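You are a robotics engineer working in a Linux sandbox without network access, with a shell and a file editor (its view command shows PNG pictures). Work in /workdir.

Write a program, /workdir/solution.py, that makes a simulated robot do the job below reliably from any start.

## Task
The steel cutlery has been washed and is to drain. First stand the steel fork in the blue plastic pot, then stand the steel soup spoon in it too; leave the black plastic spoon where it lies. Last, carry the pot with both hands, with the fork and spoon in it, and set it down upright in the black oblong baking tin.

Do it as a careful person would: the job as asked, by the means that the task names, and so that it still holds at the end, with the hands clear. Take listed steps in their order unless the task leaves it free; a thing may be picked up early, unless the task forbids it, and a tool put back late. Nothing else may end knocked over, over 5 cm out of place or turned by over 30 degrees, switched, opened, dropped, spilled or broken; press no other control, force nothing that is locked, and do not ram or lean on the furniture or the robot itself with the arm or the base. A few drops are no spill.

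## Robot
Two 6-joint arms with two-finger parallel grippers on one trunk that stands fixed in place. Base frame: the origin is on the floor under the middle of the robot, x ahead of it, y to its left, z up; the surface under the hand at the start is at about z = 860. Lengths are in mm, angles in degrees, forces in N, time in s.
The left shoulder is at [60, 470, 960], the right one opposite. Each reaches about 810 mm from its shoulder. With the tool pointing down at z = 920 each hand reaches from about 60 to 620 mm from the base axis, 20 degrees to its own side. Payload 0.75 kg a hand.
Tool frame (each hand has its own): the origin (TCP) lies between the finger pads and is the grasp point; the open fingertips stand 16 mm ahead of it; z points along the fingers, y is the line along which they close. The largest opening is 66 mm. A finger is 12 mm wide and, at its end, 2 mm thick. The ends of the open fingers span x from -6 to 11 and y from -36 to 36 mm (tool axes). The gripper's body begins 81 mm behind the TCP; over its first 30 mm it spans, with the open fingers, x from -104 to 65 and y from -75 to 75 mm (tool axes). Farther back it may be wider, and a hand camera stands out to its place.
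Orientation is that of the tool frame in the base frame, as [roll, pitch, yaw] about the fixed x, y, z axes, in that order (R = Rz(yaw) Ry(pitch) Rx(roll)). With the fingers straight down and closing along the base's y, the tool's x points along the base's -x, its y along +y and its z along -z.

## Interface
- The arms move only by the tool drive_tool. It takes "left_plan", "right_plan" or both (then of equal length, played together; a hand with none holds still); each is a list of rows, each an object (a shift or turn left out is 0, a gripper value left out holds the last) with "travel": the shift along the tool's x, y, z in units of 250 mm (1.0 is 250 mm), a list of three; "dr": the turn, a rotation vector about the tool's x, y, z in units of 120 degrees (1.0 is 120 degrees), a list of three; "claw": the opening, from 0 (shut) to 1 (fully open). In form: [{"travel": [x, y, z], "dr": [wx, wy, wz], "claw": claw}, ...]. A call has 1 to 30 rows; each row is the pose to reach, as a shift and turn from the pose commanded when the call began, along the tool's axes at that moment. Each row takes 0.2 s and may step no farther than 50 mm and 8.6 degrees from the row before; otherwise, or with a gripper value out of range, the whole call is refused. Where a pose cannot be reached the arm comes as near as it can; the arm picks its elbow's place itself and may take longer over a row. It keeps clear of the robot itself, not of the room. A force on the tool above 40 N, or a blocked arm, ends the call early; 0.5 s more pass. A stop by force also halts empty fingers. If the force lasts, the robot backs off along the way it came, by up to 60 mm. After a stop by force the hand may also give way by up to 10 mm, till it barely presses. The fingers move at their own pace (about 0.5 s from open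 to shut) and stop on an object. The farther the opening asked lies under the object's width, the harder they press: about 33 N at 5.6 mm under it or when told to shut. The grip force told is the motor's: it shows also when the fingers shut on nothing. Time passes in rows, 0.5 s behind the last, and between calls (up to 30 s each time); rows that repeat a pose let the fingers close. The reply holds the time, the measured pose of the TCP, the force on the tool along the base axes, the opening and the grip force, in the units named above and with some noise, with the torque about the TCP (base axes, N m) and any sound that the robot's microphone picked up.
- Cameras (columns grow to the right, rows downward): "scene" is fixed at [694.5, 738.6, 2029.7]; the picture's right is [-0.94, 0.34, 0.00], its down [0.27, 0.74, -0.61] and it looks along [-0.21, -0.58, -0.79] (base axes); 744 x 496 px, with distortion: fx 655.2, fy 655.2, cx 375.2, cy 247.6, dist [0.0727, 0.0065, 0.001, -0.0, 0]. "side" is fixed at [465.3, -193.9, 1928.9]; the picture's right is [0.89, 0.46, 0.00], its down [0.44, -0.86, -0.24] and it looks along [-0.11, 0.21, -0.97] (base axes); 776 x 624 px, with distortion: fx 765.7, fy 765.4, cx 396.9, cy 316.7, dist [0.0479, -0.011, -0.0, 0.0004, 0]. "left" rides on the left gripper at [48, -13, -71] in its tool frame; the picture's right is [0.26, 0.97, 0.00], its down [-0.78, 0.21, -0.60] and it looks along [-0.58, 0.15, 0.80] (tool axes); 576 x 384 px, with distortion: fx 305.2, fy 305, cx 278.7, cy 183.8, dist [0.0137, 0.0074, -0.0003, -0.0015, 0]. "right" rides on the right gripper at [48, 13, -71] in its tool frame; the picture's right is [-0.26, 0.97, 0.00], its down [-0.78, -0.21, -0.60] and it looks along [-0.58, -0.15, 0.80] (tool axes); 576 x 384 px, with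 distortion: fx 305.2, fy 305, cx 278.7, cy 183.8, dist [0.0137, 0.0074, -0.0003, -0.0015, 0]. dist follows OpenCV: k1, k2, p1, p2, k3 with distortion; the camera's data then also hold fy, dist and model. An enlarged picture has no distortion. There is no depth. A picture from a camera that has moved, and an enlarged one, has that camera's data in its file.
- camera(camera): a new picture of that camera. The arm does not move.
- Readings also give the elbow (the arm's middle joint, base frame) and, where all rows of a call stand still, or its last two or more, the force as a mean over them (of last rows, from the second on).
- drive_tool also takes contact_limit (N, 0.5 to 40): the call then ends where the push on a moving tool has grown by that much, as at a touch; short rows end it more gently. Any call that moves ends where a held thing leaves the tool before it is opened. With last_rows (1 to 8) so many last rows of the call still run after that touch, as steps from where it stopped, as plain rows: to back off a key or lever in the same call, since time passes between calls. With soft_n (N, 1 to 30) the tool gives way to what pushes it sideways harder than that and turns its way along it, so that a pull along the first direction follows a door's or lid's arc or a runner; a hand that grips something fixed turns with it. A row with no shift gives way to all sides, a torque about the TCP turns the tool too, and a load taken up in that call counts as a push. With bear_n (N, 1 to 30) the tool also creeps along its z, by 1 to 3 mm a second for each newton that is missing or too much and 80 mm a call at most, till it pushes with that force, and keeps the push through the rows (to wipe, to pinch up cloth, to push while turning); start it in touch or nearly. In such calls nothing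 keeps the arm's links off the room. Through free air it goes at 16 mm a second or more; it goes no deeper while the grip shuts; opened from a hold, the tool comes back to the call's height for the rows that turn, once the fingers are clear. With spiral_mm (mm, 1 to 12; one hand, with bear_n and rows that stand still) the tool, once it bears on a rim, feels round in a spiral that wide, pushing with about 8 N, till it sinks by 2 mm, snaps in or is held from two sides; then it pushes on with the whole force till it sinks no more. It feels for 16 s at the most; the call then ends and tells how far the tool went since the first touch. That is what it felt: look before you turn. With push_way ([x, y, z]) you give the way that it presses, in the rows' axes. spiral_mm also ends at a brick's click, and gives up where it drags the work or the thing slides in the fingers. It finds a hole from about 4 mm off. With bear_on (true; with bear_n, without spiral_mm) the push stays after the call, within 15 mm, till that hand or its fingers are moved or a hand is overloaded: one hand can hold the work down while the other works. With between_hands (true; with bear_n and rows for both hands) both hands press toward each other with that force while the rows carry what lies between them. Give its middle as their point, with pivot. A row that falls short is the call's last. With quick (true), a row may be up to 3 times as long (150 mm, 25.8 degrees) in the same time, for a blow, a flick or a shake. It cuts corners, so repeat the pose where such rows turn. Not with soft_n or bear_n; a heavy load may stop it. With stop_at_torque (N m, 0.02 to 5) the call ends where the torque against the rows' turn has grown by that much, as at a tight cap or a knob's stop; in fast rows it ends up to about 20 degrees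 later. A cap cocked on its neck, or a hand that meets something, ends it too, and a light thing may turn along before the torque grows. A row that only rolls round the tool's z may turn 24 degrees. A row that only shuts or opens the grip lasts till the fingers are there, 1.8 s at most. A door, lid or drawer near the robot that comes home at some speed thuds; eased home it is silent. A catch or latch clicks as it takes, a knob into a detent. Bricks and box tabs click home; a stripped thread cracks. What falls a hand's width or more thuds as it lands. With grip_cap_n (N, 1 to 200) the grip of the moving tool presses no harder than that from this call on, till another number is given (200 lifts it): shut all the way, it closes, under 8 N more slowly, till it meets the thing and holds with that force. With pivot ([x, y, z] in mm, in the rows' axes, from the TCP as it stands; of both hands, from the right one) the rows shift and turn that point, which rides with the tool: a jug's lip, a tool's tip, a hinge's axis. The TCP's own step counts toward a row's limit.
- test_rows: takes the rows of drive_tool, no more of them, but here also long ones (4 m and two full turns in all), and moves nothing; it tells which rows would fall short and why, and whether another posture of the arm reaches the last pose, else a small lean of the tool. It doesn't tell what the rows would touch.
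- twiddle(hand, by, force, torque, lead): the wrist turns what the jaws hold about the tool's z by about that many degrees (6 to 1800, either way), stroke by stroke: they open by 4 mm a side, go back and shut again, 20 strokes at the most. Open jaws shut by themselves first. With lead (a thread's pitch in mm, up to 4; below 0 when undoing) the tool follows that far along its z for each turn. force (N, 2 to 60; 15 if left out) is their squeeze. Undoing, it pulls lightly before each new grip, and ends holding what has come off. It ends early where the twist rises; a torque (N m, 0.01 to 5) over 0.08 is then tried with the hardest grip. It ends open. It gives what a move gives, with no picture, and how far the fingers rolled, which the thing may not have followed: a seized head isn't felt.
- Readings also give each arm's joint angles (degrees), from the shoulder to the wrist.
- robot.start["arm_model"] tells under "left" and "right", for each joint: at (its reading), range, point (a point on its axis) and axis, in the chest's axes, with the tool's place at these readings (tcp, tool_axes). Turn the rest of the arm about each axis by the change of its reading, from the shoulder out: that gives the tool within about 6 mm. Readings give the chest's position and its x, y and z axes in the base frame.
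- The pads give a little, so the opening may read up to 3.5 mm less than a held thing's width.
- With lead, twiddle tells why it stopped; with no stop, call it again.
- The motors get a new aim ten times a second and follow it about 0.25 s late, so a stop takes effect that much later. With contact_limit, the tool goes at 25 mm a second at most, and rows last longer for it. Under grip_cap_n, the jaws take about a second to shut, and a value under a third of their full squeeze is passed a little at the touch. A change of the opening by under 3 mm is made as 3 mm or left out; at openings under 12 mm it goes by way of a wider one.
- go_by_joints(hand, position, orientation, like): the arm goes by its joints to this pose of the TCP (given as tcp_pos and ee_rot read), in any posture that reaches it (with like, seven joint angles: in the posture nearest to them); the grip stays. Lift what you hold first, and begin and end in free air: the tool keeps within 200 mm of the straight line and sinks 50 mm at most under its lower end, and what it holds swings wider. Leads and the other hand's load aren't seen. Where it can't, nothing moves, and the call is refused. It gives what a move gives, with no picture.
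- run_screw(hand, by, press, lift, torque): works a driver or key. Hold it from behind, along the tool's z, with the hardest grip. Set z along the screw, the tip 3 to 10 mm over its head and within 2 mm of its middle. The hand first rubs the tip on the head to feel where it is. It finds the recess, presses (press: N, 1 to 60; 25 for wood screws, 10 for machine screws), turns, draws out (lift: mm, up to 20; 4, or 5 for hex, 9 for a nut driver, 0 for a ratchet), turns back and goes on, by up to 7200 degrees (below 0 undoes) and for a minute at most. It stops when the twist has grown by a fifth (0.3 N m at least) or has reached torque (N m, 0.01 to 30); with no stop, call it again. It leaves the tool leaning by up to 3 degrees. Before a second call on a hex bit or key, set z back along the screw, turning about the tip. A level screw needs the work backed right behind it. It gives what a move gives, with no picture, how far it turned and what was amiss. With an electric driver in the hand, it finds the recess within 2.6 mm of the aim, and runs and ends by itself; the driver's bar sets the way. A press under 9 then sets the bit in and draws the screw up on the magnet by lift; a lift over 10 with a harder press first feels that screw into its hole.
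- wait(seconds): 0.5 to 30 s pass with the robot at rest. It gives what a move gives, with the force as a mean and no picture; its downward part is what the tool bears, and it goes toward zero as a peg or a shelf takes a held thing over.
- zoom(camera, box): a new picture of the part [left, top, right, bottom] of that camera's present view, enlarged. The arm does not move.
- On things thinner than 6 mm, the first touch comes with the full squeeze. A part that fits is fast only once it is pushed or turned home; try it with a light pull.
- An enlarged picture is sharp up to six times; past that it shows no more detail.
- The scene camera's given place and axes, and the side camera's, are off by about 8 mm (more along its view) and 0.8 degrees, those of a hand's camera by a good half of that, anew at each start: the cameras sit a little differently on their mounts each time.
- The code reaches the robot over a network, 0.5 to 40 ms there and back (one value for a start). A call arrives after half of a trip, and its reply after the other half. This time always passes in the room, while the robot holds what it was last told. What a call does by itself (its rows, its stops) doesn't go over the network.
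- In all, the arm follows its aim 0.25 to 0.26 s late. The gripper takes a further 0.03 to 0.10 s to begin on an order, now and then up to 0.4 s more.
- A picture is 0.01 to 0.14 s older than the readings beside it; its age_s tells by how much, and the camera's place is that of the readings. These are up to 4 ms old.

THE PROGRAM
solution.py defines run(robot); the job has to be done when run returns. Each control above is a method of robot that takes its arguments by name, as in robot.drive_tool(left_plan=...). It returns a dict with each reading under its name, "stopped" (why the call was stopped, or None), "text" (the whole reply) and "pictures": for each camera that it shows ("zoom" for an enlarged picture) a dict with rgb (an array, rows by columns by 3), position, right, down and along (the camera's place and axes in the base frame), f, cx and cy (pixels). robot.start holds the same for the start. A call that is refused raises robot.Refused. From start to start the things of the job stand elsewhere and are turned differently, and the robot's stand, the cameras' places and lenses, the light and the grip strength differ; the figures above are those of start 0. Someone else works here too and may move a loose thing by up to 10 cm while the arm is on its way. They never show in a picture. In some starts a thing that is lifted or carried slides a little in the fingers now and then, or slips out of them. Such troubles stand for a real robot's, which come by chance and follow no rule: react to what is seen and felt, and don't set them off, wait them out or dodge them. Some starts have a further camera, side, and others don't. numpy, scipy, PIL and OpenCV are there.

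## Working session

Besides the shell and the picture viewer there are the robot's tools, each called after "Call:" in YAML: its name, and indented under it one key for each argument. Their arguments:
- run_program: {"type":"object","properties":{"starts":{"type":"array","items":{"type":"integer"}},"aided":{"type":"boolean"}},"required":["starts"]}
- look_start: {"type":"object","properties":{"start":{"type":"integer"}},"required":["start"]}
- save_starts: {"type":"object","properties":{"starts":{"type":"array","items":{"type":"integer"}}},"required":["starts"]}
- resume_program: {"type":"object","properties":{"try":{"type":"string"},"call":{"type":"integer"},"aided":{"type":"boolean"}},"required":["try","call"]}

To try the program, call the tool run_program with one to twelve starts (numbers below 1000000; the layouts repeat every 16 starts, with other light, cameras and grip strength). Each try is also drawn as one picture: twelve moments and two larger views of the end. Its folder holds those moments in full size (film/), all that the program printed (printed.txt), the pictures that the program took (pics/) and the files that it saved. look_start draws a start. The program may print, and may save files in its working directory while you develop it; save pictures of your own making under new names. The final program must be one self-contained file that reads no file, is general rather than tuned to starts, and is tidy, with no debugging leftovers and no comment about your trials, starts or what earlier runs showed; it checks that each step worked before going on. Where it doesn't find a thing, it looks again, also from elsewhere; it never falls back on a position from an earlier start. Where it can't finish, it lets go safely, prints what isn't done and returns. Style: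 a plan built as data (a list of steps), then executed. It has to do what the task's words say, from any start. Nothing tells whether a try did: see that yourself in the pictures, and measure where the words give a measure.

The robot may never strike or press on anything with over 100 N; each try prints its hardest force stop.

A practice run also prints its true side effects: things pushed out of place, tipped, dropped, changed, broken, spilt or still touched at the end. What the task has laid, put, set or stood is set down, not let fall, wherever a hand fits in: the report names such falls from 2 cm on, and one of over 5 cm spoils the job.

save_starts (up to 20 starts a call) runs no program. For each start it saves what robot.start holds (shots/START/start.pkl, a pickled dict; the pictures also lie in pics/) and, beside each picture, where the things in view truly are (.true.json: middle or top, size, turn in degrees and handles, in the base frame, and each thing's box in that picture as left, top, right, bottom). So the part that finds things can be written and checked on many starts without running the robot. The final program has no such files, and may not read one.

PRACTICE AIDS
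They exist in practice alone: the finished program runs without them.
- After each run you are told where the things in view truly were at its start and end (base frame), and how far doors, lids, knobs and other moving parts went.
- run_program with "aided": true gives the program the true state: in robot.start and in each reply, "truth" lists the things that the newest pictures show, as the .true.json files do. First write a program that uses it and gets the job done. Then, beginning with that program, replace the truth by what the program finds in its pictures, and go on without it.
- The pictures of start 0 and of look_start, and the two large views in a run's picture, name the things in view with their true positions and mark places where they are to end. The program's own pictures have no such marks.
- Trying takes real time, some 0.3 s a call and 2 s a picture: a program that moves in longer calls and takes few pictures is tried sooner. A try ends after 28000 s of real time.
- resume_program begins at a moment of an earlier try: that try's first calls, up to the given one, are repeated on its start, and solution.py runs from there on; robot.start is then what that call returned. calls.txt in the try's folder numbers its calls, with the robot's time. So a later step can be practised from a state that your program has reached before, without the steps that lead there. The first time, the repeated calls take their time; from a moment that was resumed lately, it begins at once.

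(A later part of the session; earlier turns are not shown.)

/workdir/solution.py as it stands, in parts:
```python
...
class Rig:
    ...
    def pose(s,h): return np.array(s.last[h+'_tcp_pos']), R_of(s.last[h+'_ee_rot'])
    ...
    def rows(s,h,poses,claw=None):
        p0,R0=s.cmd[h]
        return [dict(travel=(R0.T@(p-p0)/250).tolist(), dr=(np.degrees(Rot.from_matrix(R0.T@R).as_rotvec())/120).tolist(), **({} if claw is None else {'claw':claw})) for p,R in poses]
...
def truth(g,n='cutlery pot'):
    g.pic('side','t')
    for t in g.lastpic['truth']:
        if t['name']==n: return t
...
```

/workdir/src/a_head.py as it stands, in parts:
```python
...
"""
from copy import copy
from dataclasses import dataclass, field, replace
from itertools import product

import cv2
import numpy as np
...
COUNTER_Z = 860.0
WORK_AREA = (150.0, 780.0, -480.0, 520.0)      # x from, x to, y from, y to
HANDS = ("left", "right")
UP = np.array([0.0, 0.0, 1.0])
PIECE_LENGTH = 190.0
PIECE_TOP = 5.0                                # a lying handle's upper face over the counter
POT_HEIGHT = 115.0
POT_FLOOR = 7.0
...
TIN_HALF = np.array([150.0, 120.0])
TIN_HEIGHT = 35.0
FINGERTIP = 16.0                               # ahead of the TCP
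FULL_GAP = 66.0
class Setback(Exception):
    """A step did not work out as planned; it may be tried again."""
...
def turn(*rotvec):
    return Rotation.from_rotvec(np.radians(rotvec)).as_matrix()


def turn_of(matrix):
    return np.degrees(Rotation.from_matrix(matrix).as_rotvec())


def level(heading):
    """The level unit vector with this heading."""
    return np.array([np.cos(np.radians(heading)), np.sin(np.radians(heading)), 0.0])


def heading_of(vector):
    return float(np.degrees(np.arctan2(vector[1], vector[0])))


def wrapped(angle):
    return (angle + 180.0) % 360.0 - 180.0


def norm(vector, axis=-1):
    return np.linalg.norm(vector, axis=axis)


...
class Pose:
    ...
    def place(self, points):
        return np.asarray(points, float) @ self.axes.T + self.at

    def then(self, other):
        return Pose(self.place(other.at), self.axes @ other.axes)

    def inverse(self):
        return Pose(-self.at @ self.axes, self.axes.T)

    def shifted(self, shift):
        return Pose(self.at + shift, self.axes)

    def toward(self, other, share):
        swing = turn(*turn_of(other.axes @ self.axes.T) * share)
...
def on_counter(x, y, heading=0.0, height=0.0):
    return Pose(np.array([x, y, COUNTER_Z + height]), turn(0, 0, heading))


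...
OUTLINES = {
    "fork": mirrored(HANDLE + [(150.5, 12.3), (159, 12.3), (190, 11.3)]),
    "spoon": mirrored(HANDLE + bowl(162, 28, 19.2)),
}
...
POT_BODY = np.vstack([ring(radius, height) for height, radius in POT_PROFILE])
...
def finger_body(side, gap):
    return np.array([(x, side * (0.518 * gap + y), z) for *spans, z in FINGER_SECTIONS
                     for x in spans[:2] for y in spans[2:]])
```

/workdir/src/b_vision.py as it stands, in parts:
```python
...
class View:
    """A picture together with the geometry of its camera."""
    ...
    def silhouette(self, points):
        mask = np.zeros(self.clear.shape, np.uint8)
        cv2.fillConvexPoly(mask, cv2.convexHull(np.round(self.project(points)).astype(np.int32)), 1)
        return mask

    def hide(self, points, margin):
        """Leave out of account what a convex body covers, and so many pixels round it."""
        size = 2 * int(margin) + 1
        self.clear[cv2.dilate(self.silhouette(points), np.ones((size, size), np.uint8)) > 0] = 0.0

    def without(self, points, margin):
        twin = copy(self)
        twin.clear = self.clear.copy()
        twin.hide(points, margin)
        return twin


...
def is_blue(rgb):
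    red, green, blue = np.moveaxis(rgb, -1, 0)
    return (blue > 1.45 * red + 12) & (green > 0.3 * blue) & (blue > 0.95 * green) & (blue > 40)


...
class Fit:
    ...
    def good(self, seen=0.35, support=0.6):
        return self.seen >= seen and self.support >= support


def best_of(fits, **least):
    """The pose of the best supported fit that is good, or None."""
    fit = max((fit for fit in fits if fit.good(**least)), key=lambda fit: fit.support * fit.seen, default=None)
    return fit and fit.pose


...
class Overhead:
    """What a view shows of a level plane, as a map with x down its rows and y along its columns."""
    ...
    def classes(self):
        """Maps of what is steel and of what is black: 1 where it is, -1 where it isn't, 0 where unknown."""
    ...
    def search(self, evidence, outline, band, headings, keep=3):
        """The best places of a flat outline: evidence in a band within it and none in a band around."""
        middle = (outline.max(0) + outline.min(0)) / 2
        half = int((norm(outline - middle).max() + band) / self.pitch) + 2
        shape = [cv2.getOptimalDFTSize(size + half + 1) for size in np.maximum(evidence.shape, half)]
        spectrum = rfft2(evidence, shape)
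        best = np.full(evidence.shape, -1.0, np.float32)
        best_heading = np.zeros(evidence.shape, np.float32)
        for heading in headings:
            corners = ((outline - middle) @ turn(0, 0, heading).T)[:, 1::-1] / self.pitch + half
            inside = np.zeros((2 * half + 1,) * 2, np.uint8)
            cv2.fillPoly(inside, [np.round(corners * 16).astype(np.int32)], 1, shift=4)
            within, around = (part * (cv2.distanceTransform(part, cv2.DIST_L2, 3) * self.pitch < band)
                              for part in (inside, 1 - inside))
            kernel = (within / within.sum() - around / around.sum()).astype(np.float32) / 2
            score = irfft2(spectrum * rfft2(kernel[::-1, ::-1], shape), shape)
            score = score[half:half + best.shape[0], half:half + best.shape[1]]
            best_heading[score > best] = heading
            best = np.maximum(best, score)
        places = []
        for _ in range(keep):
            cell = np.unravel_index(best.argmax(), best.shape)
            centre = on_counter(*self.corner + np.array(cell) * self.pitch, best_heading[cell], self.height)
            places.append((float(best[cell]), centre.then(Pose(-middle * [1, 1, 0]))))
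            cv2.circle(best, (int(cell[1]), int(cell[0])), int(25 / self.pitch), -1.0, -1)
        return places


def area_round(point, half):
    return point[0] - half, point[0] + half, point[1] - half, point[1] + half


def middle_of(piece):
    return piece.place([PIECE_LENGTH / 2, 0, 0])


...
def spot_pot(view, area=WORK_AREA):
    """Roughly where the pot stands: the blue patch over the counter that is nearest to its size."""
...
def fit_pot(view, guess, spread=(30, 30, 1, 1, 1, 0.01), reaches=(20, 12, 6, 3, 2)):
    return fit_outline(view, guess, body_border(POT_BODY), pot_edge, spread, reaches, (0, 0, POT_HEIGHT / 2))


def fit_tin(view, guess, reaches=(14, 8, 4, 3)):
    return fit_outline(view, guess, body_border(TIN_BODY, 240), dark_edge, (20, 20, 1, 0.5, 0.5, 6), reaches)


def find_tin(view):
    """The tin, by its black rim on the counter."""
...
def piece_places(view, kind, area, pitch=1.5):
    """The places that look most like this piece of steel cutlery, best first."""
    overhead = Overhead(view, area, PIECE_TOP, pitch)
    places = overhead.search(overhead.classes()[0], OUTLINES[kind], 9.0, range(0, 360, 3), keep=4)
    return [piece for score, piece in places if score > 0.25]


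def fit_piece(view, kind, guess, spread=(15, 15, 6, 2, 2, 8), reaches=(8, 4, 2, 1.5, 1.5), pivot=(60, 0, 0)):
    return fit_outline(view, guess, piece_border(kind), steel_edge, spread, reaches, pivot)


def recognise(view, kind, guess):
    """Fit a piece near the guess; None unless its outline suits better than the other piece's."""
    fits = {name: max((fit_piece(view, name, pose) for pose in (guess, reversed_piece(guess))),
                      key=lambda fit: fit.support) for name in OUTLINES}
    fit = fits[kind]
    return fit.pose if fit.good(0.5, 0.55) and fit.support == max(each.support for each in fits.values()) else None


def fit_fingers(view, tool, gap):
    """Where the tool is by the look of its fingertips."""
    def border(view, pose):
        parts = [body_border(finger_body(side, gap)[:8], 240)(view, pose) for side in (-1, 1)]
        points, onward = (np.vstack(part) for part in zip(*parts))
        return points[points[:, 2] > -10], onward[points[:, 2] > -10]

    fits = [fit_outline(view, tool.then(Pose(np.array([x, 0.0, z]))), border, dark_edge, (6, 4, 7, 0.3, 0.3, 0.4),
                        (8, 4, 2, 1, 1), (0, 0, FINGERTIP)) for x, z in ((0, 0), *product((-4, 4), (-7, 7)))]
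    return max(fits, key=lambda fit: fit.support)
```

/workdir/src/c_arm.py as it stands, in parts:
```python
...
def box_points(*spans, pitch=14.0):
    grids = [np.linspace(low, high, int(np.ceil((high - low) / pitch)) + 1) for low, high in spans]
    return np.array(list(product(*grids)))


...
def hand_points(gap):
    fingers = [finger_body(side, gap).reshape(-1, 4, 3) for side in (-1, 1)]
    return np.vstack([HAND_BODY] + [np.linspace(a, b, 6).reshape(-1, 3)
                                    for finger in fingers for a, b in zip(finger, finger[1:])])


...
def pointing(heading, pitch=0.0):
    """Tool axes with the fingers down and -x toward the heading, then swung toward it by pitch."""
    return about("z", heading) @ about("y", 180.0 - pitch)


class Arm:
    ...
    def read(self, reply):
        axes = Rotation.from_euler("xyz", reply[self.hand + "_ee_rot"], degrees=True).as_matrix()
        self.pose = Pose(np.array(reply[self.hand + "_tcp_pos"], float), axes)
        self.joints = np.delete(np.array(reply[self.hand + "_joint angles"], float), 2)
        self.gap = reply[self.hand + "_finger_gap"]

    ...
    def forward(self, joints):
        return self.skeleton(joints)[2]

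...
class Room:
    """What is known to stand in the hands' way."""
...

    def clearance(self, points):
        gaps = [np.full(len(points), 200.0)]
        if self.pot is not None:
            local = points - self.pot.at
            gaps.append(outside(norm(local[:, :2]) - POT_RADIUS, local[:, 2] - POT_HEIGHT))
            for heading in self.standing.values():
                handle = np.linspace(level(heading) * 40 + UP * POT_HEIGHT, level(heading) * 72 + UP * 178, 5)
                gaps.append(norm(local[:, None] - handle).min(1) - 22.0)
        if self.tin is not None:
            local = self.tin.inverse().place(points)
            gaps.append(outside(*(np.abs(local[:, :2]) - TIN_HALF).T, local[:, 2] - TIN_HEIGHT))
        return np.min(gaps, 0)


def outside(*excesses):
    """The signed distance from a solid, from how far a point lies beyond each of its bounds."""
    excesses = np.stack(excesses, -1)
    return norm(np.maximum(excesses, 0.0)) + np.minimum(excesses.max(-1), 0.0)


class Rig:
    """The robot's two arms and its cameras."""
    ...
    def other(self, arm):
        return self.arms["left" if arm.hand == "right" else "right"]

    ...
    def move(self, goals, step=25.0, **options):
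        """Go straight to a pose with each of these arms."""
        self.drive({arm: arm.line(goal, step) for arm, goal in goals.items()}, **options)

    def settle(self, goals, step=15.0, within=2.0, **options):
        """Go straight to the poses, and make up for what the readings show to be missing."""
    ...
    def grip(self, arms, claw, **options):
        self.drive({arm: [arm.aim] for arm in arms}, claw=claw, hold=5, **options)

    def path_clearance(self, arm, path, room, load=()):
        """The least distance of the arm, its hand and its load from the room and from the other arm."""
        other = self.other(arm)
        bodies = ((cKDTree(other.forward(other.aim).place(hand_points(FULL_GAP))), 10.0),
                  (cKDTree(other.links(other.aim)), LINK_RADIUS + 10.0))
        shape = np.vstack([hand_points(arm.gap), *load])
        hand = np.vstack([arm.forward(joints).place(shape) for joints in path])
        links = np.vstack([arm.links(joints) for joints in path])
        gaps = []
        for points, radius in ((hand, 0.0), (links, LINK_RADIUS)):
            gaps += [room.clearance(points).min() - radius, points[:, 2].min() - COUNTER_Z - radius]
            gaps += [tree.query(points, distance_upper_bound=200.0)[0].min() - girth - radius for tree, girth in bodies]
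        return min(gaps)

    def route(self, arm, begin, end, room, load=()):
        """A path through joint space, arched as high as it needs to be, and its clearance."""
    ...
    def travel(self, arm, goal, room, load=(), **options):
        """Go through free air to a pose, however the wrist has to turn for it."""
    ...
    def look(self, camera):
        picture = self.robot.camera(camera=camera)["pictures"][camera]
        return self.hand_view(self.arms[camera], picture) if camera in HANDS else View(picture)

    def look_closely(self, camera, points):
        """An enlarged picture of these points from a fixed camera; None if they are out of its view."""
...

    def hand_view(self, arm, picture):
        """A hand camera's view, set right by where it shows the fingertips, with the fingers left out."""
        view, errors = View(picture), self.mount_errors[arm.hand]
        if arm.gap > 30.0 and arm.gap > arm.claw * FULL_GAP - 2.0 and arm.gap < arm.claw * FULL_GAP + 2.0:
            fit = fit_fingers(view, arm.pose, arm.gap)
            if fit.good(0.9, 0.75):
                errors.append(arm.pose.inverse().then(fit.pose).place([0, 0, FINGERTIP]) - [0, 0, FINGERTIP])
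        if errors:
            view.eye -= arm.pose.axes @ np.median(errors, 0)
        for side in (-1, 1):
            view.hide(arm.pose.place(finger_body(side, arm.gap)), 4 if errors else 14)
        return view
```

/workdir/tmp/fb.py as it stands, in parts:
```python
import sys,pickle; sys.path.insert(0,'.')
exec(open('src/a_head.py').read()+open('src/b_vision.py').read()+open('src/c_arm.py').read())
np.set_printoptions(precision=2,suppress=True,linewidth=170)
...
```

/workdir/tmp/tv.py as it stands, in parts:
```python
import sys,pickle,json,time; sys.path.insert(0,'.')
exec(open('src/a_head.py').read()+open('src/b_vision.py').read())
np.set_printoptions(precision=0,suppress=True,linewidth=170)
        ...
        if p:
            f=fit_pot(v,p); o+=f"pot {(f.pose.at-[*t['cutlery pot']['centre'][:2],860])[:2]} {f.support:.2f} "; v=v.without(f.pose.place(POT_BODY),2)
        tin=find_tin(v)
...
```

```bash
cd /workdir && python3 - <<'EOF'
b=open('src/b_vision.py').read()
b=b.replace("int(25 / self.pitch), -1.0, -1)","int(45 / self.pitch), -1.0, -1)")
b=b.replace('''def fit_tin(''','''def pot_near(view, guess):
    """The pot as a hand camera shows it near a guess, though the fingers hide much of it; or None."""
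    worth = (2.0 * is_blue(view.rgb) - 1.0) * view.clear
    for pitch in (14.0, 5.0):
        guess = max((guess.shifted([pitch * x, pitch * y, 0.0]) for x, y in product(range(-3, 4), repeat=2)),
                    key=lambda pot: worth[view.silhouette(pot.place(POT_BODY)) > 0].sum() - norm(pot.at - guess.at))
    fits = [fit_pot(view, guess.shifted(UP * z), (12, 12, 10, 3, 3, 0.01), (9, 5, 3, 2, 1.5)) for z in (0, -10, 10)]
    return best_of(fits, seen=0.15, support=0.6)


def fit_tin(''',1)
b=b.replace('''def fit_fingers(''','''def clutter_beside(view, piece):
    """Points of other things that lie beside a piece's handle, in the piece's axes."""
    overhead = Overhead(view, area_round(piece.place([50, 0, 0]), 90.0), PIECE_TOP, 1.5)
    covered = cv2.morphologyEx((np.maximum(*overhead.classes()) > 0).astype(np.uint8), cv2.MORPH_OPEN,
                               np.ones((3, 3), np.uint8))
    points = overhead.corner + np.argwhere(covered) * overhead.pitch
    points = (points - piece.at[:2]) @ turn(0, 0, piece.heading)[:2, :2]
    return points[np.abs(points[:, 1]) > 12.0]


def fit_fingers(''',1)
open('src/b_vision.py','w').write(b)
c=open('src/c_arm.py').read()
i=c.index('    def hand_view')
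c=c[:i]+'''    def hand_view(self, arm, picture):
        """A hand camera's view, set right by where it shows the fingertips, with the fingers left out."""
        view, errors = View(picture), self.mount_errors[arm.hand]
        if arm.gap > 30.0 and len(errors) < 5:
            fit = fit_fingers(view, arm.pose, arm.gap)
            if fit.good(0.9, 0.93):
                errors.append(arm.pose.inverse().then(fit.pose).place([0, 0, FINGERTIP]) - [0, 0, FINGERTIP])
        if errors:
            view.eye -= arm.pose.axes @ np.median(errors, 0)
        for side in (-1, 1):
            view.hide(arm.pose.place(finger_body(side, arm.gap)), 6 if errors else 16)
        return view
'''
c=c.replace('''    def path_clearance(''','''    def lower_to_touch(self, arms, farthest, step=1.5, **options):
        """Go down in small steps till the readings no longer follow; tells whether that happened."""
        heights = [np.mean([arm.pose.at[2] for arm in arms])]
        for _ in range(int(farthest / step)):
            self.move({arm: arm.forward(arm.aim).shifted(-step * UP) for arm in arms}, hold=0, **options)
            heights.append(np.mean([arm.pose.at[2] for arm in arms]))
            if len(heights) > 2 and heights[-3] - heights[-1] < 0.7 * step:
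                return True
        return False

    def rise(self, arm, height, **options):
        """Go straight up to this height, or as near to it as the joints allow."""
        here = arm.forward(arm.aim)
        poses = [here.shifted(UP * lift) for lift in np.arange(height - here.at[2], 0.0, -15.0)]
        goal = next((pose for pose in poses if arm.leeway([pose]) > 3.0), None)
        if goal is not None:
            self.move({arm: goal}, **options)

    def path_clearance(''',1)
c=c.replace('''    def clearance(self, points):''','''    def shifted(self, shift):
        return replace(self, pot=self.pot and self.pot.shifted(shift), tin=self.tin and self.tin.shifted(shift))

    def clearance(self, points):''',1)
c=c.replace('''        return self.hand_view(self.arms[camera], picture) if camera in HANDS else View(picture)
''','''        return self.hand_view(self.arms[camera], picture) if camera in HANDS else View(picture)
''')
open('src/c_arm.py','w').write(c)
a=open('src/a_head.py').read()
a=a.replace("from copy import copy\n","from collections import Counter\nfrom copy import copy\n").replace("from itertools import product\n","from itertools import product\nfrom typing import Callable\n")
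open('src/a_head.py','w').write(a)
EOF
cat > src/d_job.py <<'EOF'

# ---------------------------------------------------------------- looking round

PARK = (120.0, 330.0, 1075.0)                  # the left hand's place; the right one's mirrors it
LOOKOUTS = ((190.0, 200.0, 0.0), (190.0, 30.0, 0.0), (340.0, 120.0, 0.0), (200.0, 300.0, 35.0))   # x, y, heading
LOOKOUT_Z = 1150.0
CLEAR_Z = 1060.0


class Job:
    """What the robot knows of the state of its work."""

    def __init__(self, robot):
        self.rig = Rig(robot)
        self.room = Room()
        self.held = None           # the piece of cutlery in a hand
        self.carry = None          # the pot between both hands
        self.pot_in_tin = False

    def free_arms(self):
        return [arm for arm in self.rig.arms.values() if not self.carry and not (self.held and self.held.arm is arm)]

    def load_of(self, arm):
        return [self.held.points()] if self.held and self.held.arm is arm else []


def mirrored_pose(arm, x, y, z, heading, pitch=0.0):
    return Pose(np.array([x, -arm.side * y, z]), pointing(-arm.side * heading, pitch))


def park(job, arm):
    """Take a hand out of the fixed cameras' way."""
    goal = mirrored_pose(arm, *PARK, -67.0)
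    if norm(arm.forward(arm.aim).at - goal.at) > 15.0:
        job.rig.rise(arm, CLEAR_Z)
        job.rig.travel(arm, goal, job.room, job.load_of(arm))


def viewpoints(job, with_hands):
    """Views of the counter, one after another: the fixed cameras', then the free hands' from high up."""
    rig = job.rig
    rig.wide = {camera: rig.look(camera) for camera in rig.fixed_cameras}
    yield from rig.wide.items()
    for arm in job.free_arms() if with_hands else ():
        for x, y, heading in LOOKOUTS:
            rig.travel(arm, mirrored_pose(arm, x, y, LOOKOUT_Z, heading, 10.0), job.room, claw=1.0)
            yield arm.hand, rig.look(arm.hand)
        park(job, arm)


def sight(rig, camera, view, kinds):
    """Where one view shows the pot, the tin and these pieces of cutlery."""
    def closer(points):
        return (camera in rig.wide and rig.look_closely(camera, points)) or view

    pot = spot_pot(view)
    pot = pot and best_of([fit_pot(view, pot)], seen=0.5, support=0.6)
    hidden = [pot.place(POT_BODY)] if pot else []
    seen = {"pot": pot, "tin": find_tin(view.without(hidden, 2))}
    for kind in kinds:
        for guess in piece_places(view.without(hidden, 2), kind, WORK_AREA):
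            close = closer(guess.place(box_points((-35, 225), (-40, 40), (0, 0), pitch=300)))
            seen[kind] = recognise(close.without(hidden, 4), kind, guess)
            if seen[kind]:
                break
    return {name: pose for name, pose in seen.items() if pose}


def survey(job, needed, also=(), with_hands=True):
    """Look till the things needed are found; what is seen of the pot and the tin goes into job.room."""
    for arm in job.rig.arms.values():
        park(job, arm)
    found = {}
    for camera, view in viewpoints(job, with_hands):
        seen = sight(job.rig, camera, view, [kind for kind in OUTLINES if kind in (*needed, *also) and kind not in found])
        shift = found["pot"].at - seen["pot"].at if "pot" in found and "pot" in seen else np.zeros(3)
        found = {name: pose.shifted(shift) for name, pose in seen.items()} | found
        job.room.pot, job.room.tin = found.get("pot", job.room.pot), found.get("tin", job.room.tin)
        if all(name in found for name in needed):
            break
    else:
        raise Setback("cannot find the " + " or the ".join(name for name in needed if name not in found))
    for arm in job.rig.arms.values():
        park(job, arm)
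    return found


def check_pot_has_stayed(job):
    """Raise a Setback if a fixed camera shows blue near the pot where the survey had none."""
    for camera, before in job.rig.wide.items():
        near = before.silhouette(job.room.pot.place(POT_BODY * [3.6, 3.6, 1.0])) > 0
        known = cv2.dilate(is_blue(before.rgb).astype(np.uint8), np.ones((9, 9), np.uint8)) > 0
        fresh = is_blue(job.rig.look(camera).rgb) & near & ~known
        if fresh.sum() > 0.08 * before.silhouette(job.room.pot.place(POT_BODY)).sum():
            raise Setback("the pot has been moved")


def shortfall(value, wanted):
    return max(wanted - value, 0.0)


# ---------------------------------------------------------------- the cutlery

PICK_GAP = 36.0
HANDLE_GAPS = (7.0, 19.0)                      # what the opening reads with a handle between the fingers
FINGER_END = np.array([3.1, 0.0, FINGERTIP])
SEATS = ((16.0, 0.0), (20.0, -24.0))           # for the first and second piece: lean, and its tip's place


@dataclass
class Grasp:
    """A pinch across a lying handle, with the piece's head in the hand camera's view."""
    arm: Arm
    along: float         # from the end of the handle
    pitch: float

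    def tool(self, piece, height=0.0, back=0.0):
        axes = pointing(piece.heading, self.pitch)
        corner = 5.3 * abs(np.sin(np.radians(self.pitch)))
        end = piece.place([self.along, 0, 0]) - level(piece.heading) * back + UP * (height + corner - PIECE_TOP)
        return Pose(end - axes @ FINGER_END, axes)

    def lookout(self, piece, height):
        return self.tool(piece, height, 30.0 + height * (0.3 + np.tan(np.radians(self.pitch))))

    def approach(self, piece):
        return [self.lookout(piece, 150.0), self.lookout(piece, 45.0), self.tool(piece, 18.0), self.tool(piece)]


@dataclass
class Held:
    kind: str
    grasp: Grasp
    came_from: Pose
    in_hand: Pose

    @property
    def arm(self):
        return self.grasp.arm

    def points(self):
        return self.in_hand.place(box_points((0, PIECE_LENGTH), (-15, 15), (0, 0), pitch=20))


def insertion(arm, in_hand, pot, heading, count):
    """Tool poses that put a piece head first into the pot, leaning toward the heading, away from the hand:
    where the camera sees the pot past the fingers, over the pot's mouth, and on its floor."""
    lean, seat = SEATS[count]
    axes = turn(0, 0, heading + 180.0) @ turn(0, 90.0 - lean, 0)

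    def tool(ahead, height):
        tip = pot.at + level(heading) * ahead + UP * height
        return Pose(tip - axes[:, 0] * PIECE_LENGTH, axes).then(in_hand.inverse())

    short = tool(-45.0, POT_HEIGHT + 45.0)
    return short.shifted(short.axes[:, 1] * arm.side * 24.0), tool(-2.0, POT_HEIGHT + 22.0), tool(seat, POT_FLOOR)


def strain(arm, poses):
    """A cost for coming near the joints' limits or the end of the arm's reach; infinite beyond them."""
    leeway, stretch = arm.leeway(poses), max(arm.stretch(pose) for pose in poses)
    return np.inf if leeway < 4.0 or stretch > 588.0 else shortfall(leeway, 14.0) / 5 + shortfall(530.0, stretch) / 15


def choose_heading(arm, in_hand, room):
    """The cost and heading of the best insertion.  The handles are to lean one way, clear of the hands."""
    wished = next(iter(room.standing.values()), 0.0)
    options = []
    for heading in range(-90, 91, 15):
        poses = insertion(arm, in_hand, room.pot, heading, len(room.standing))
        cost = abs(heading - wished) / 25 + strain(arm, poses)
        if np.isfinite(cost):
            hand = poses[-1].place(hand_points(PICK_GAP))
            cost += shortfall(min(replace(room, standing={}).clearance(hand).min(), hand[:, 2].min() - COUNTER_Z), 16) / 4
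        options.append((cost, heading))
    return min(options)


def choose_grasp(arms, piece, room, clutter=np.zeros((0, 2))):
    """The grasp that keeps best clear of other things and lets the hand go on into the pot."""
    options = []
    for arm, along, pitch in product(arms, (28.0, 35.0, 42.0, 49.0, 56.0), (-20.0, -10.0, 0.0, 10.0, 20.0, 30.0, 40.0)):
        grasp = Grasp(arm, along, pitch)
        poses = grasp.approach(piece)
        cost = abs(along - 42.0) / 20 + abs(pitch - 10.0) / 15 + strain(arm, poses)
        clearance = room.clearance(np.vstack([pose.place(hand_points(PICK_GAP)) for pose in poses[1:]])).min()
        beside = outside(np.abs(clutter[:, 0] - along) - 7.0, np.abs(clutter[:, 1]) - PICK_GAP / 2 - 5.0)
        cost += shortfall(clearance, 24.0) / 5 + shortfall(beside.min(initial=99.0), 7.0) / 4
        if clearance > 3.0 and np.isfinite(cost):
            options.append((cost + choose_heading(arm, poses[-1].inverse().then(piece), room)[0], grasp))
    cost, grasp = min(options, key=lambda option: option[0], default=(np.inf, None))
    if not np.isfinite(cost):
        raise Setback("no hand can get at the handle")
    return grasp


def lying(piece, along):
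    """A fitted piece laid level about the place where it is to be gripped."""
    return Pose(piece.place([along, 0, 0]), turn(0, 0, piece.heading)).then(Pose(np.array([-along, 0.0, 0.0])))


def home_in(job, kind):
    """Bring a hand just over a piece's handle, looking again at each height."""
    rig = job.rig
    expected = survey(job, ("pot", kind))[kind]
    grasp = choose_grasp(rig.arms.values(), expected, job.room)
    arm = grasp.arm
    rig.travel(arm, grasp.approach(expected)[0], job.room, claw=1.0)
    view = rig.look(arm.hand)
    places = piece_places(view, kind, area_round(middle_of(expected), 170.0))
    piece = next(filter(None, (recognise(view, kind, guess) for guess in places)), None)
    if not piece or norm(middle_of(piece) - middle_of(expected)) > 60.0 or abs(wrapped(piece.heading - expected.heading)) > 15.0:
        raise Setback(f"the {kind} is not where it was seen")
    piece = lying(piece, grasp.along)
    grasp = choose_grasp([arm], piece, job.room.shifted(piece.at - expected.at), clutter_beside(view, piece))
    for stage, spread in ((1, (15, 15, 8, 2, 3, 5)), (2, (2, 8, 2, 2, 3, 3))):
        check_pot_has_stayed(job)
        rig.settle({arm: grasp.approach(piece)[stage]}, claw=PICK_GAP / FULL_GAP)
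        view = rig.look(arm.hand)
        fits = [fit_piece(view, kind, piece.then(Pose(np.array([x, y, 0.0]))), spread)
                for x, y in product((0.0, -spread[0], spread[0]), (0.0, -10.0, 10.0))]
        piece = best_of(fits, seen=0.4, support=0.55)
        if not piece:
            raise Setback(f"the {kind} is no longer under the hand")
        piece = lying(piece, grasp.along)
    return grasp, piece


def pick_up(job, kind):
    rig = job.rig
    grasp, piece = home_in(job, kind)
    arm = grasp.arm
    missing = arm.forward(arm.aim).at - arm.pose.at
    rig.move({arm: grasp.tool(piece, 8.0).shifted(missing)}, step=5.0)
    if not rig.lower_to_touch([arm], 24.0):
        raise Setback("the fingers did not find the counter")
    rig.grip([arm], 0.0)
    piece = piece.shifted(arm.pose.at - grasp.tool(piece).at)
    job.held = Held(kind, grasp, piece, arm.pose.inverse().then(piece))
    rig.move({arm: arm.forward(arm.aim).shifted(70.0 * UP)}, step=12.0)
    look_at_load(job)


def check_grip(job):
    """Raise a Setback, and forget the piece, if the fingers have shut on nothing."""
    held = job.held
    if not HANDLE_GAPS[0] < held.arm.gap < HANDLE_GAPS[1]:
        job.held = None
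        raise Setback(f"the {held.kind} is not in the hand")


def look_at_load(job):
    """A view from the hand that holds a piece, from which the piece's place in the fingers is renewed."""
    held, arm = job.held, job.held.arm
    check_grip(job)
    view = job.rig.look(arm.hand)
    pinch = held.in_hand.inverse().place(FINGER_END) * [1, 0, 0]
    fits = [fit_piece(view, held.kind, arm.pose.then(held.in_hand).then(Pose(np.array([slide, 0.0, 0.0]))),
                      (8, 1, 1, 3, 5, 2), (5, 3, 2, 1.5), pinch) for slide in (0.0, -12.0, 12.0)]
    piece = best_of(fits, seen=0.25, support=0.55)
    if piece:
        held.in_hand = arm.pose.inverse().then(piece)
    return view


def upright_about(pot, height):
    """A fitted pot stood upright about the point of its axis at this height."""
    return Pose(pot.place([0, 0, height]) - UP * height)


def stand_in_pot(job, kind):
    rig, held, arm, count = job.rig, job.held, job.held.arm, len(job.room.standing)
    check_grip(job)
    cost, heading = choose_heading(arm, held.in_hand, job.room)
    if not np.isfinite(cost):
        lay_down(job)
        raise Setback(f"the pot is out of reach with this grip on the {kind}")
    pot = job.room.pot
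    rig.rise(arm, CLEAR_Z)
    rig.travel(arm, insertion(arm, held.in_hand, pot, heading, count)[0], job.room, [held.points()])
    for stage in (1, 2):
        view = look_at_load(job).without([arm.pose.then(held.in_hand).place(OUTLINES[kind])], 4)
        pot = pot_near(view, pot)
        if not pot:
            survey(job, ("pot",))
            raise Setback("the pot is not under the hand")
        pot = upright_about(pot, POT_HEIGHT)
        _, mouth, seat = insertion(arm, held.in_hand, pot, heading, count)
        if stage == 1:
            rig.settle({arm: mouth})
    missing = arm.forward(arm.aim).at - arm.pose.at
    rig.move({arm: mouth.shifted(missing - 10.0 * UP)}, step=8.0)
    rig.move({arm: seat.shifted(missing + 22.0 * UP)}, step=10.0)
    check_grip(job)
    rig.lower_to_touch([arm], 40.0, step=2.0)
    rig.look(arm.hand)
    rig.grip([arm], PICK_GAP / FULL_GAP)
    job.held = None
    job.room.standing[kind] = heading
    rig.look(arm.hand)
    rig.move({arm: arm.forward(arm.aim).shifted(45.0 * UP - 40.0 * level(heading))}, step=12.0, claw=1.0)
    rig.look(arm.hand)
    if kind in survey(job, ("pot",), also=(kind,)):
        del job.room.standing[kind]
        raise Setback(f"the {kind} lies beside the pot")
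    for camera in rig.wide:
        rig.look_closely(camera, job.room.pot.place(POT_BODY * [2.2, 2.2, 1.9]))


def lay_down(job):
    """Put the piece that is held back where it came from."""
    rig, held, arm = job.rig, job.held, job.held.arm
    tool = held.came_from.then(held.in_hand.inverse())
    rig.rise(arm, CLEAR_Z)
    rig.travel(arm, tool.shifted(150.0 * UP), job.room, [held.points()])
    rig.settle({arm: tool.shifted(25.0 * UP)})
    rig.lower_to_touch([arm], 45.0, step=2.0)
    rig.grip([arm], PICK_GAP / FULL_GAP)
    job.held = None


# ---------------------------------------------------------------- the pot

GRIP_HEIGHT = 84.0
GRIP_PITCH = 65.0
GRIP_REACH = 33.5          # how far from the pot's axis a hand's open fingertips meet its wall
SQUEEZE = 8.0
LIFT = TIN_HEIGHT + 20.0
STAND_OFF = 70.0


def cradle(pot, heading, back=0.0):
    """The tool pose in which both open fingertips touch the pot's wall, or stand so far back from it."""
    axes = pointing(heading, GRIP_PITCH)
    return Pose(pot.at + UP * GRIP_HEIGHT - level(heading) * (GRIP_REACH + back) - axes @ FINGER_END, axes)


@dataclass
class Carry:
    """The pot pressed between the two open hands."""
    headings: dict
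    aims: dict           # the poses aimed at when the pot was taken
    readings: dict       # the places read then
    pot: Pose            # where the fixed cameras had it then
    shift: np.ndarray = field(default_factory=lambda: np.zeros(3))
    trims: dict = field(default_factory=dict)


def choose_spot(headings, tin):
    """The cost and place of the best spot in the tin: as near its middle as both arms reach with ease."""
    options = []
    for x, y in product(np.linspace(-75, 75, 7), np.linspace(-48, 48, 5)):
        spot = Pose(tin.place([x, y, 0.0]))
        strains = [strain(arm, [cradle(spot, heading).shifted(LIFT * UP), cradle(spot, heading, 40.0)])
                   for arm, heading in headings.items()]
        options.append((np.hypot(x / 75, y / 48) ** 2 + sum(strains), spot))
    return min(options, key=lambda option: option[0])


def choose_headings(rig, room):
    """From where each hand is to come at the pot: as nearly opposite as the arms' reach allows."""
    options = []
    for left, right in product(range(-110, -39, 10), range(40, 111, 10)):
        headings = dict(zip(rig.arms.values(), (left, right)))
        if 130 <= right - left <= 180:
            cost = (180 - right + left) / 25 + abs(right + left) / 100 + choose_spot(headings, room.tin)[0]
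            for arm, heading in headings.items():
                cost += strain(arm, [cradle(room.pot, heading, STAND_OFF).shifted(110.0 * UP), cradle(room.pot, heading)])
            options.append((cost, headings))
    cost, headings = min(options, key=lambda option: option[0])
    if not np.isfinite(cost):
        raise Setback("the two hands cannot reach both the pot and the tin")
    return headings


def take_pot(job, _):
    rig = job.rig
    survey(job, ("pot", "tin"))
    headings = choose_headings(rig, job.room)
    pots = dict.fromkeys(headings, job.room.pot)
    for arm, heading in headings.items():
        rig.travel(arm, cradle(pots[arm], heading, STAND_OFF).shifted(110.0 * UP), job.room, claw=1.0)
    for back in (STAND_OFF, 30.0):
        check_pot_has_stayed(job)
        rig.settle({arm: cradle(pots[arm], heading, back) for arm, heading in headings.items()})
        for arm in headings:
            pot = pot_near(rig.look(arm.hand), pots[arm])
            if not pot:
                raise Setback(f"the pot is not before the {arm.hand} hand")
            pots[arm] = upright_about(pot, GRIP_HEIGHT)
    rig.settle({arm: cradle(pots[arm], heading, 8.0) for arm, heading in headings.items()}, step=8.0)
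    rig.move({arm: arm.forward(arm.aim).shifted(level(heading) * 8.0) for arm, heading in headings.items()}, step=3.0)
    left, right = headings
    across = (right.pose.at - left.pose.at) * [1, 1, 0]
    for share in (0.5, 1.0):
        for arm in headings:
            arm.push = -arm.side * share * SQUEEZE * across / norm(across)
        rig.grip(headings, 1.0)
    rig.grip(headings, 1.0 - 4.0 / FULL_GAP)
    job.carry = Carry(headings, {arm: arm.forward(arm.aim) for arm in headings},
                      {arm: arm.pose.at for arm in headings}, job.room.pot)
    for arm in headings:
        rig.look(arm.hand)


def shift_pot(job, goal, stride):
    """Carry the pot till it is so far from where it was taken, keeping the hands level with each other."""
    carry = job.carry
    left, right = carry.headings
    across = left.push / norm(left.push)
    for shift in np.linspace(carry.shift, goal, int(norm(goal - carry.shift) / stride) + 2)[1:]:
        job.rig.move({arm: aim.shifted(shift + carry.trims.get(arm, 0.0)) for arm, aim in carry.aims.items()},
                     step=stride / 3, hold=0)
        carry.shift = shift
        misses = {arm: reading + shift - arm.pose.at for arm, reading in carry.readings.items()}
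        closed = (misses[right] - misses[left]) @ across
        for arm, miss in misses.items():
            carry.trims[arm] = np.clip(carry.trims.get(arm, 0.0) + 0.6 * (miss - arm.side * across * closed / 2), -15, 15)


def carry_pot(job, _):
    rig, carry = job.rig, job.carry
    shift_pot(job, LIFT * UP, 9.0)
    for arm in carry.headings:
        rig.look(arm.hand)
    spot = choose_spot(carry.headings, job.room.tin)[1]
    shift_pot(job, (spot.at - carry.pot.at) * [1, 1, 0] + LIFT * UP, 24.0)
    for camera in (*HANDS, *rig.wide):
        rig.look(camera)
    set_pot_down(job)
    found = survey(job, ("pot", "tin"))
    job.pot_in_tin = bool(np.all(np.abs(found["tin"].inverse().place(found["pot"].at)[:2]) < TIN_HALF - 40.0))
    if not job.pot_in_tin:
        raise Setback("the pot does not stand in the tin")


def set_pot_down(job):
    rig, carry = job.rig, job.carry
    if carry.shift[2] > 16.0:
        shift_pot(job, carry.shift * [1, 1, 0] + 16.0 * UP, 9.0)
    rig.lower_to_touch(carry.headings, 36.0, step=2.0)
    for arm in carry.headings:
        arm.push = np.zeros(3)
    rig.grip(carry.headings, 1.0)
    job.carry = None
    job.room.pot = carry.pot.shifted(carry.shift * [1, 1, 0])
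    rig.move({arm: arm.forward(arm.aim).shifted(8.0 * UP - 45.0 * level(heading))
              for arm, heading in carry.headings.items()}, step=8.0)


# ---------------------------------------------------------------- the plan

def is_taken_up(job, kind):
    return kind in job.room.standing or bool(job.held and job.held.kind == kind)


def stands_in_pot(job, kind):
    return kind in job.room.standing


def pot_is_taken(job, _):
    return job.pot_in_tin or job.carry is not None


def pot_is_in_tin(job, _):
    return job.pot_in_tin


@dataclass(frozen=True)
class Step:
    says: str
    act: Callable
    done: Callable
    thing: str
    tries: int = 6


PLAN = [
    Step("pick up the fork", pick_up, is_taken_up, "fork"),
    Step("stand the fork in the pot", stand_in_pot, stands_in_pot, "fork"),
    Step("pick up the spoon", pick_up, is_taken_up, "spoon"),
    Step("stand the spoon in the pot", stand_in_pot, stands_in_pot, "spoon"),
    Step("take the pot in both hands", take_pot, pot_is_taken, "pot"),
    Step("set the pot down in the tin", carry_pot, pot_is_in_tin, "pot"),
]


def steps_left(job):
    return [step for step in PLAN if not step.done(job, step.thing)]


def attempt(job, says, act, *arguments):
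    try:
        act(job, *arguments)
    except (Setback, job.rig.robot.Refused) as setback:
        print(f"Could not {says}: {setback}.")
        job.rig.fixed_cameras.reverse()


def run(robot):
    """Always go on with the first step whose result does not hold, so that what was lost is done again."""
    job, tries = Job(robot), Counter()
    while steps_left(job):
        step = steps_left(job)[0]
        tries[step] += 1
        if tries[step] > step.tries:
            break
        attempt(job, step.says, step.act, step.thing)
    undone = [step.says for step in steps_left(job)]
    if job.held:
        attempt(job, f"lay the {job.held.kind} down", lay_down)
    if job.carry:
        attempt(job, "set the pot down", set_pot_down)
    for arm in job.free_arms():
        attempt(job, f"take the {arm.hand} hand away", park, arm)
    print("Not done: " + "; ".join(undone) + "." if undone else "The pot stands in the tin with the fork and the spoon in it.")
EOF
python3 - <<'EOF'
b=open('/workdir/src/b_vision.py').read()
b=b.replace('''    def without(self, points, margin):
        twin = copy(self)
        twin.clear = self.clear.copy()
        twin.hide(points, margin)
''','''    def without(self, bodies, margin):
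        twin = copy(self)
        twin.clear = self.clear.copy()
        for points in bodies:
            twin.hide(points, margin)
''')
open('/workdir/src/b_vision.py','w').write(b)
EOF
sed -i 's/v=v.without(f.pose.place(POT_BODY),2)/v=v.without([f.pose.place(POT_BODY)],2)/' tmp/tv.py
cat > src/z_dev.py <<'EOF'


# ================================================================ DEV ONLY
import pickle as _pickle, traceback as _tb, sys as _sys
np.set_printoptions(precision=1, suppress=True, linewidth=200)
_real_run = run
_N = [0]
def _fmt(v):
    if isinstance(v, Pose): return f"<{v.at} h{v.heading:.0f} t{v.tilt:.1f}>"
    if isinstance(v, Fit): return f"Fit({_fmt(v.pose)} seen {v.seen:.2f} sup {v.support:.2f})"
    if isinstance(v, Grasp): return f"Grasp({v.arm.hand} s{v.along} a{v.pitch})"
    if isinstance(v, Arm): return v.hand
    if isinstance(v, dict): return '{' + ', '.join(f"{_fmt(k)}: {_fmt(x)}" for k, x in v.items()) + '}'
    if isinstance(v, (tuple, list)): return '(' + ', '.join(_fmt(x) for x in v) + ')'
    if isinstance(v, float): return f"{v:.2f}"
    return str(v)[:60]
def _trace(name):
    f = globals()[name]
    def g(*a, **k):
        r = f(*a, **k)
        extra = ''
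        if name == 'best_of':
            extra = _sys._getframe(1).f_code.co_name + ' ' + ' '.join(f"{x.seen:.2f}/{x.support:.2f}" for x in a[0])
        print(f"   [{_N[0]}] {name} {extra} {[x for x in a if isinstance(x, str)]} -> {_fmt(r)}")
        return r
    globals()[name] = g
for _n in ('best_of', 'recognise', 'survey', 'choose_grasp', 'choose_headings'): _trace(_n)
_send = Rig.send
def _send2(self, rows, options):
    try: _send(self, rows, options)
    finally:
        f = _sys._getframe(2)
        names = []
        while f and f.f_code.co_name != 'attempt': names.append(f.f_code.co_name); f = f.f_back
        for arm in rows[0]:
            r = self.robot.last; aim = arm.forward(arm.aim)
            print(f"[{_N[0]}] t={r['time']} {'<'.join(names[:3])} {arm.hand[0]} n={len(rows)} p={arm.pose.at} d={arm.pose.at - aim.at} dR={turn_of(arm.pose.axes @ aim.axes.T)} F={r[arm.hand + '_contact_force']} gap={arm.gap} g={r[arm.hand + '_gripper_force']}" + (' ' + str(r.get('sound')) if r.get('sound') else ''))
Rig.send = _send2
_attempt = attempt
def attempt(job, says, act, *a):
    print('==', says); _attempt(job, says, act, *a)
class _Proxy:
    def __init__(s, robot): s.r = robot; s.start = robot.start; s.Refused = robot.Refused; s.log = []; s.last = robot.start; s.truth = {}
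    def __getattr__(s, name):
        def call(**k):
            _N[0] += 1
            try: r = getattr(s.r, name)(**k)
            except s.Refused as e:
                s.log.append((name, k, str(e))); raise
            s.log.append((name, k, r)); s.last = r
            if r.get('stopped'): print('STOP', r['text'][:400].replace('\n', ' | '))
            if 'heard' in r['text'] or 'sound' in r['text']: print('SOUND', [l for l in r['text'].split('\n') if 'heard' in l or 'sound' in l])
            if name in ('camera', 'zoom'):
                for t in r.get('truth') or []:
                    v = (t['centre'], t['yaw'], t['tilt'])
                    if s.truth.get(t['name']) != v and t['name'] in ('fork', 'soup spoon', 'salad spoon', 'cutlery pot', 'pie tin'):
                        s.truth[t['name']] = v; print(f"      TRUTH [{_N[0]}] {t['name']} {v} {t['foot_top_z']}")
            return r
        return call
def run(robot):
    p = _Proxy(robot)
    try: _real_run(p)
    except Exception: _tb.print_exc(file=_sys.stdout)
    if not getattr(robot, 'replay', False): _pickle.dump((p.start, p.log), open('log.pkl', 'wb'))
EOF
cat > build.sh <<'EOF'
#!/bin/bash
cd /workdir
if [ "$1" = final ]; then cat src/a_head.py src/b_vision.py src/c_arm.py src/d_job.py > solution.py
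else cat src/a_head.py src/b_vision.py src/c_arm.py src/d_job.py src/z_dev.py > solution.py; fi
python3 -m py_compile solution.py && wc -l solution.py
EOF
chmod +x build.sh; ./build.sh; df -h /workdir | tail -1
cat > tmp/tp.py <<'EOF'
import sys,pickle,json,time; sys.path.insert(0,'.')
exec(''.join(open(f'src/{n}.py').read() for n in ('a_head','b_vision','c_arm','d_job')))
np.set_printoptions(precision=0,suppress=True,linewidth=170)
def truths(s):
    t={}
    for c in ['scene','side','left','right']:
        for th in json.load(open(f'shots/{s}/pics/000_{c}.true.json'))['things']: t[th['name']]=th
    return t
class R: pass
for s in range(16):
    r=R(); r.start=pickle.load(open(f'shots/{s}/start.pkl','rb')); t=truths(s); job=Job(r); rig=job.rig
    room=Room(on_counter(*t['cutlery pot']['centre'][:2]),on_counter(*t['pie tin']['centre'][:2],t['pie tin']['yaw']))
    o=f'{s} '
    for arm in rig.arms.values():
        P=arm.inverse(mirrored_pose(arm,*PARK,-67.)); c,path=rig.route(arm,arm.aim,P,Room()); arm.aim=P; o+=f'park {c:.0f} '
        if s==0: print([round(arm.leeway([mirrored_pose(arm,x,y,LOOKOUT_Z,h,10.)])) for x,y,h in LOOKOUTS],P)
    for k,n in (('fork','fork'),('spoon','soup spoon')):
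        piece=on_counter(*t[n]['centre'][:2],t[n]['yaw'],5).then(Pose(np.array([-95.,0,0]))); t0=time.time()
        g=choose_grasp(rig.arms.values(),piece,room); ih=g.tool(piece).inverse().then(piece); c,h=choose_heading(g.arm,ih,room); arm=g.arm
        cl=room.clearance(g.tool(piece).place(hand_points(36))).min()
        c1,_=rig.route(arm,arm.aim,arm.inverse(g.approach(piece)[0]),room)
        up=g.tool(piece); up=up.shifted(UP*(1060-up.at[2])); ins=insertion(arm,ih,room.pot,h,len(room.standing))
        c2,p=rig.route(arm,arm.inverse(up),arm.inverse(ins[0]),room,[Held(k,g,piece,ih).points()])
        o+=f'| {k} {arm.hand[0]} s{g.along:.0f} a{g.pitch:.0f} cl{cl:.0f} H{h} c{c:.1f} routes {c1:.0f} {c2:.0f} n{len(p)} {time.time()-t0:.1f}s '
        room.standing[k]=h
    t0=time.time(); H=choose_headings(rig,room); c,spot=choose_spot(H,room.tin)
    o+=f"| {list(H.values())} spot {room.tin.inverse().place(spot.at)[:2]} str {[round(a.stretch(cradle(spot,h).shifted(LIFT*UP))) for a,h in H.items()]} {time.time()-t0:.1f}s"
    print(o)
EOF
python3 tmp/tp.py
```

```text
1371 solution.py
/dev/vda        252G  1.6G   80G   2% /
[24, 10, 18, 18] [ 67. -39. 121.   0.  99.  -0.]
[24, 10, 18, 18] [ 67. -39. 121.   0.  99.  -0.]
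0 park 53 park 150 | fork l s42 a10 cl54 H0 c0.0 routes 150 45 n22 0.2s | spoon r s28 a-20 cl54 H30 c1.9 routes 71 43 n67 0.1s | [-70, 80] spot [-25.  48.] str [527, 569] 0.2sTraceback (most recent call last):
  File "/workdir/tmp/tp.py", line 23, in <module>
    c2,p=rig.route(arm,arm.inverse(up),arm.inverse(ins[0]),room,[Held(k,g,piece,ih).points()])
         ~~~~~~~~~^^^^^^^^^^^^^^^^^^^^^^^^^^^^^^^^^^^^^^^^^^^^^^^^^^^^^^^^^^^^^^^^^^^^^^^^^^^^
  File "<string>", line 744, in route
TypeError: unsupported operand type(s) for -: 'float' and 'NoneType'
```

```bash
cd /workdir && python3 - <<'EOF'
d=open('src/d_job.py').read()
old=d[d.index("    def lookout(self, piece, height):"):d.index("@dataclass\nclass Held:")]
new='''    def lookout(self, piece, height):
        """A pose from which the whole piece is seen, swung toward the shoulder where the arm is too short."""
        tool = self.tool(piece, height, 30.0 + height * (0.3 + np.tan(np.radians(self.pitch))))
        point = piece.place([self.along, 0, 0])
        hinge = level(heading_of(self.arm.shoulder - point) + 90.0)
        poses = [Pose(point, turn(*hinge * angle)).then(tool.shifted(-point)) for angle in range(0, 31, 5)]
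        return next((pose for pose in poses if self.arm.stretch(pose) < 530.0), poses[-1])

    def approach(self, piece):
        high = replace(self, pitch=0.0).lookout(piece, 150.0)
        return [high, self.lookout(piece, 45.0), self.tool(piece, 18.0), self.tool(piece)]


'''
d=d.replace(old,new)
open('src/d_job.py','w').write(d)
t=open('tmp/tp.py').read()
t=t.replace("up=g.tool(piece); up=up.shifted(UP*(1060-up.at[2]));","up=g.tool(piece); up=next(p for p in [up.shifted(UP*(z-up.at[2])) for z in range(1060,870,-15)] if arm.leeway([p])>3 and arm.stretch(p)<575); o+=f'z{up.at[2]:.0f} st{arm.stretch(g.tool(piece)):.0f} ';")
open('tmp/tp.py','w').write(t)
c=open('src/c_arm.py').read()
c=c.replace("if arm.leeway([pose]) > 3.0), None)","if arm.leeway([pose]) > 3.0 and arm.stretch(pose) < 580.0), None)")
open('src/c_arm.py','w').write(c)
EOF
python3 tmp/tp.py
```

```text
[24, 10, 18, 18] [ 67. -39. 121.   0.  99.  -0.]
[24, 10, 18, 18] [ 67. -39. 121.   0.  99.  -0.]
0 park 53 park 150 z1060 st330 | fork l s42 a10 cl54 H0 c0.0 routes 151 45 n22 0.2s z1060 st479 | spoon r s35 a-10 cl44 H30 c1.2 routes 78 42 n68 0.2s | [-70, 80] spot [-25.  48.] str [527, 569] 0.2sTraceback (most recent call last):
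  File "/workdir/tmp/tp.py", line 22, in <module>
    up=g.tool(piece); up=next(p for p in [up.shifted(UP*(z-up.at[2])) for z in range(1060,870,-15)] if arm.leeway([p])>3 and arm.stretch(p)<575); o+=f'z{up.at[2]:.0f} st{arm.stretch(g.tool(piece)):.0f} '; ins=insertion(arm,ih,room.pot,h,len(room.standing))
                         ~~~~^^^^^^^^^^^^^^^^^^^^^^^^^^^^^^^^^^^^^^^^^^^^^^^^^^^^^^^^^^^^^^^^^^^^^^^^^^^^^^^^^^^^^^^^^^^^^^^^^^^^^^^^^^^^^^^^^^^
StopIteration
```

```bash
cd /workdir && sed -i 's|up=g.tool(piece); up=next|print(k,arm.hand,g.along,g.pitch,[arm.inverse(p) for p in g.approach(piece)],arm.stretch(g.tool(piece))) if s==1 else 0; up=g.tool(piece); up=next|' tmp/tp.py && python3 tmp/tp.py 2>&1 | cut -c1-330 | head
```

```text
[24, 10, 18, 18] [ 67. -39. 121.   0.  99.  -0.]
[24, 10, 18, 18] [ 67. -39. 121.   0.  99.  -0.]
0 park 53 park 150 z1060 st330 | fork l s42 a10 cl54 H0 c0.0 routes 151 45 n22 0.2s z1060 st479 | spoon r s35 a-10 cl44 H30 c1.2 routes 78 42 n68 0.2s | [-70, 80] spot [-25.  48.] str [527, 569] 0.2s
fork left 35.0 -20.0 [array([ 57.,  16.,  75.,  -0.,  89., 159.]), array([ 49.,   2., 118.,  14.,  43., 143.]), array([ 47.,   1., 125.,  17.,  38., 137.]), array([ 47.,   3., 127.,  18.,  34., 135.])] 324.3373154163881
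spoon left 42.0 10.0 [array([ 61.,  18.,  78.,   2.,  70., -46.]), array([ 61.,  33.,  70.,   9.,  65., -49.]), array([ 65.,  49.,  45.,   7.,  79., -43.]), array([ 65.,  49.,  47.,   7.,  76., -43.])] 575.8366803370382
Traceback (most recent call last):
  File "/workdir/tmp/tp.py", line 22, in <module>
    print(k,arm.hand,g.along,g.pitch,[arm.inverse(p) for p in g.approach(piece)],arm.stretch(g.tool(piece))) if s==1 else 0; up=g.tool(piece); up=next(p for p in [up.shifted(UP*(z-up.at[2])) for z in range(1060,870,-15)] if arm.leeway([p])>3 and arm.stretch(p)<575); o+=f'z{up.at[2]:.0f} st{arm.stretch(g.tool(piece)):.0f} '; ins=
                                                                                                                                                  ~~~~^^^^^^^^^^^^^^^^^^^^^^^^^^^^^^^^^^^^^^^^^^^^^^^^^^^^^^^^^^^^^^^^^^^^^^^^^^^^^^^^^^^^^^^^^^^^^^^^^^^^^^^^^^^^^^^^^^^
StopIteration
```

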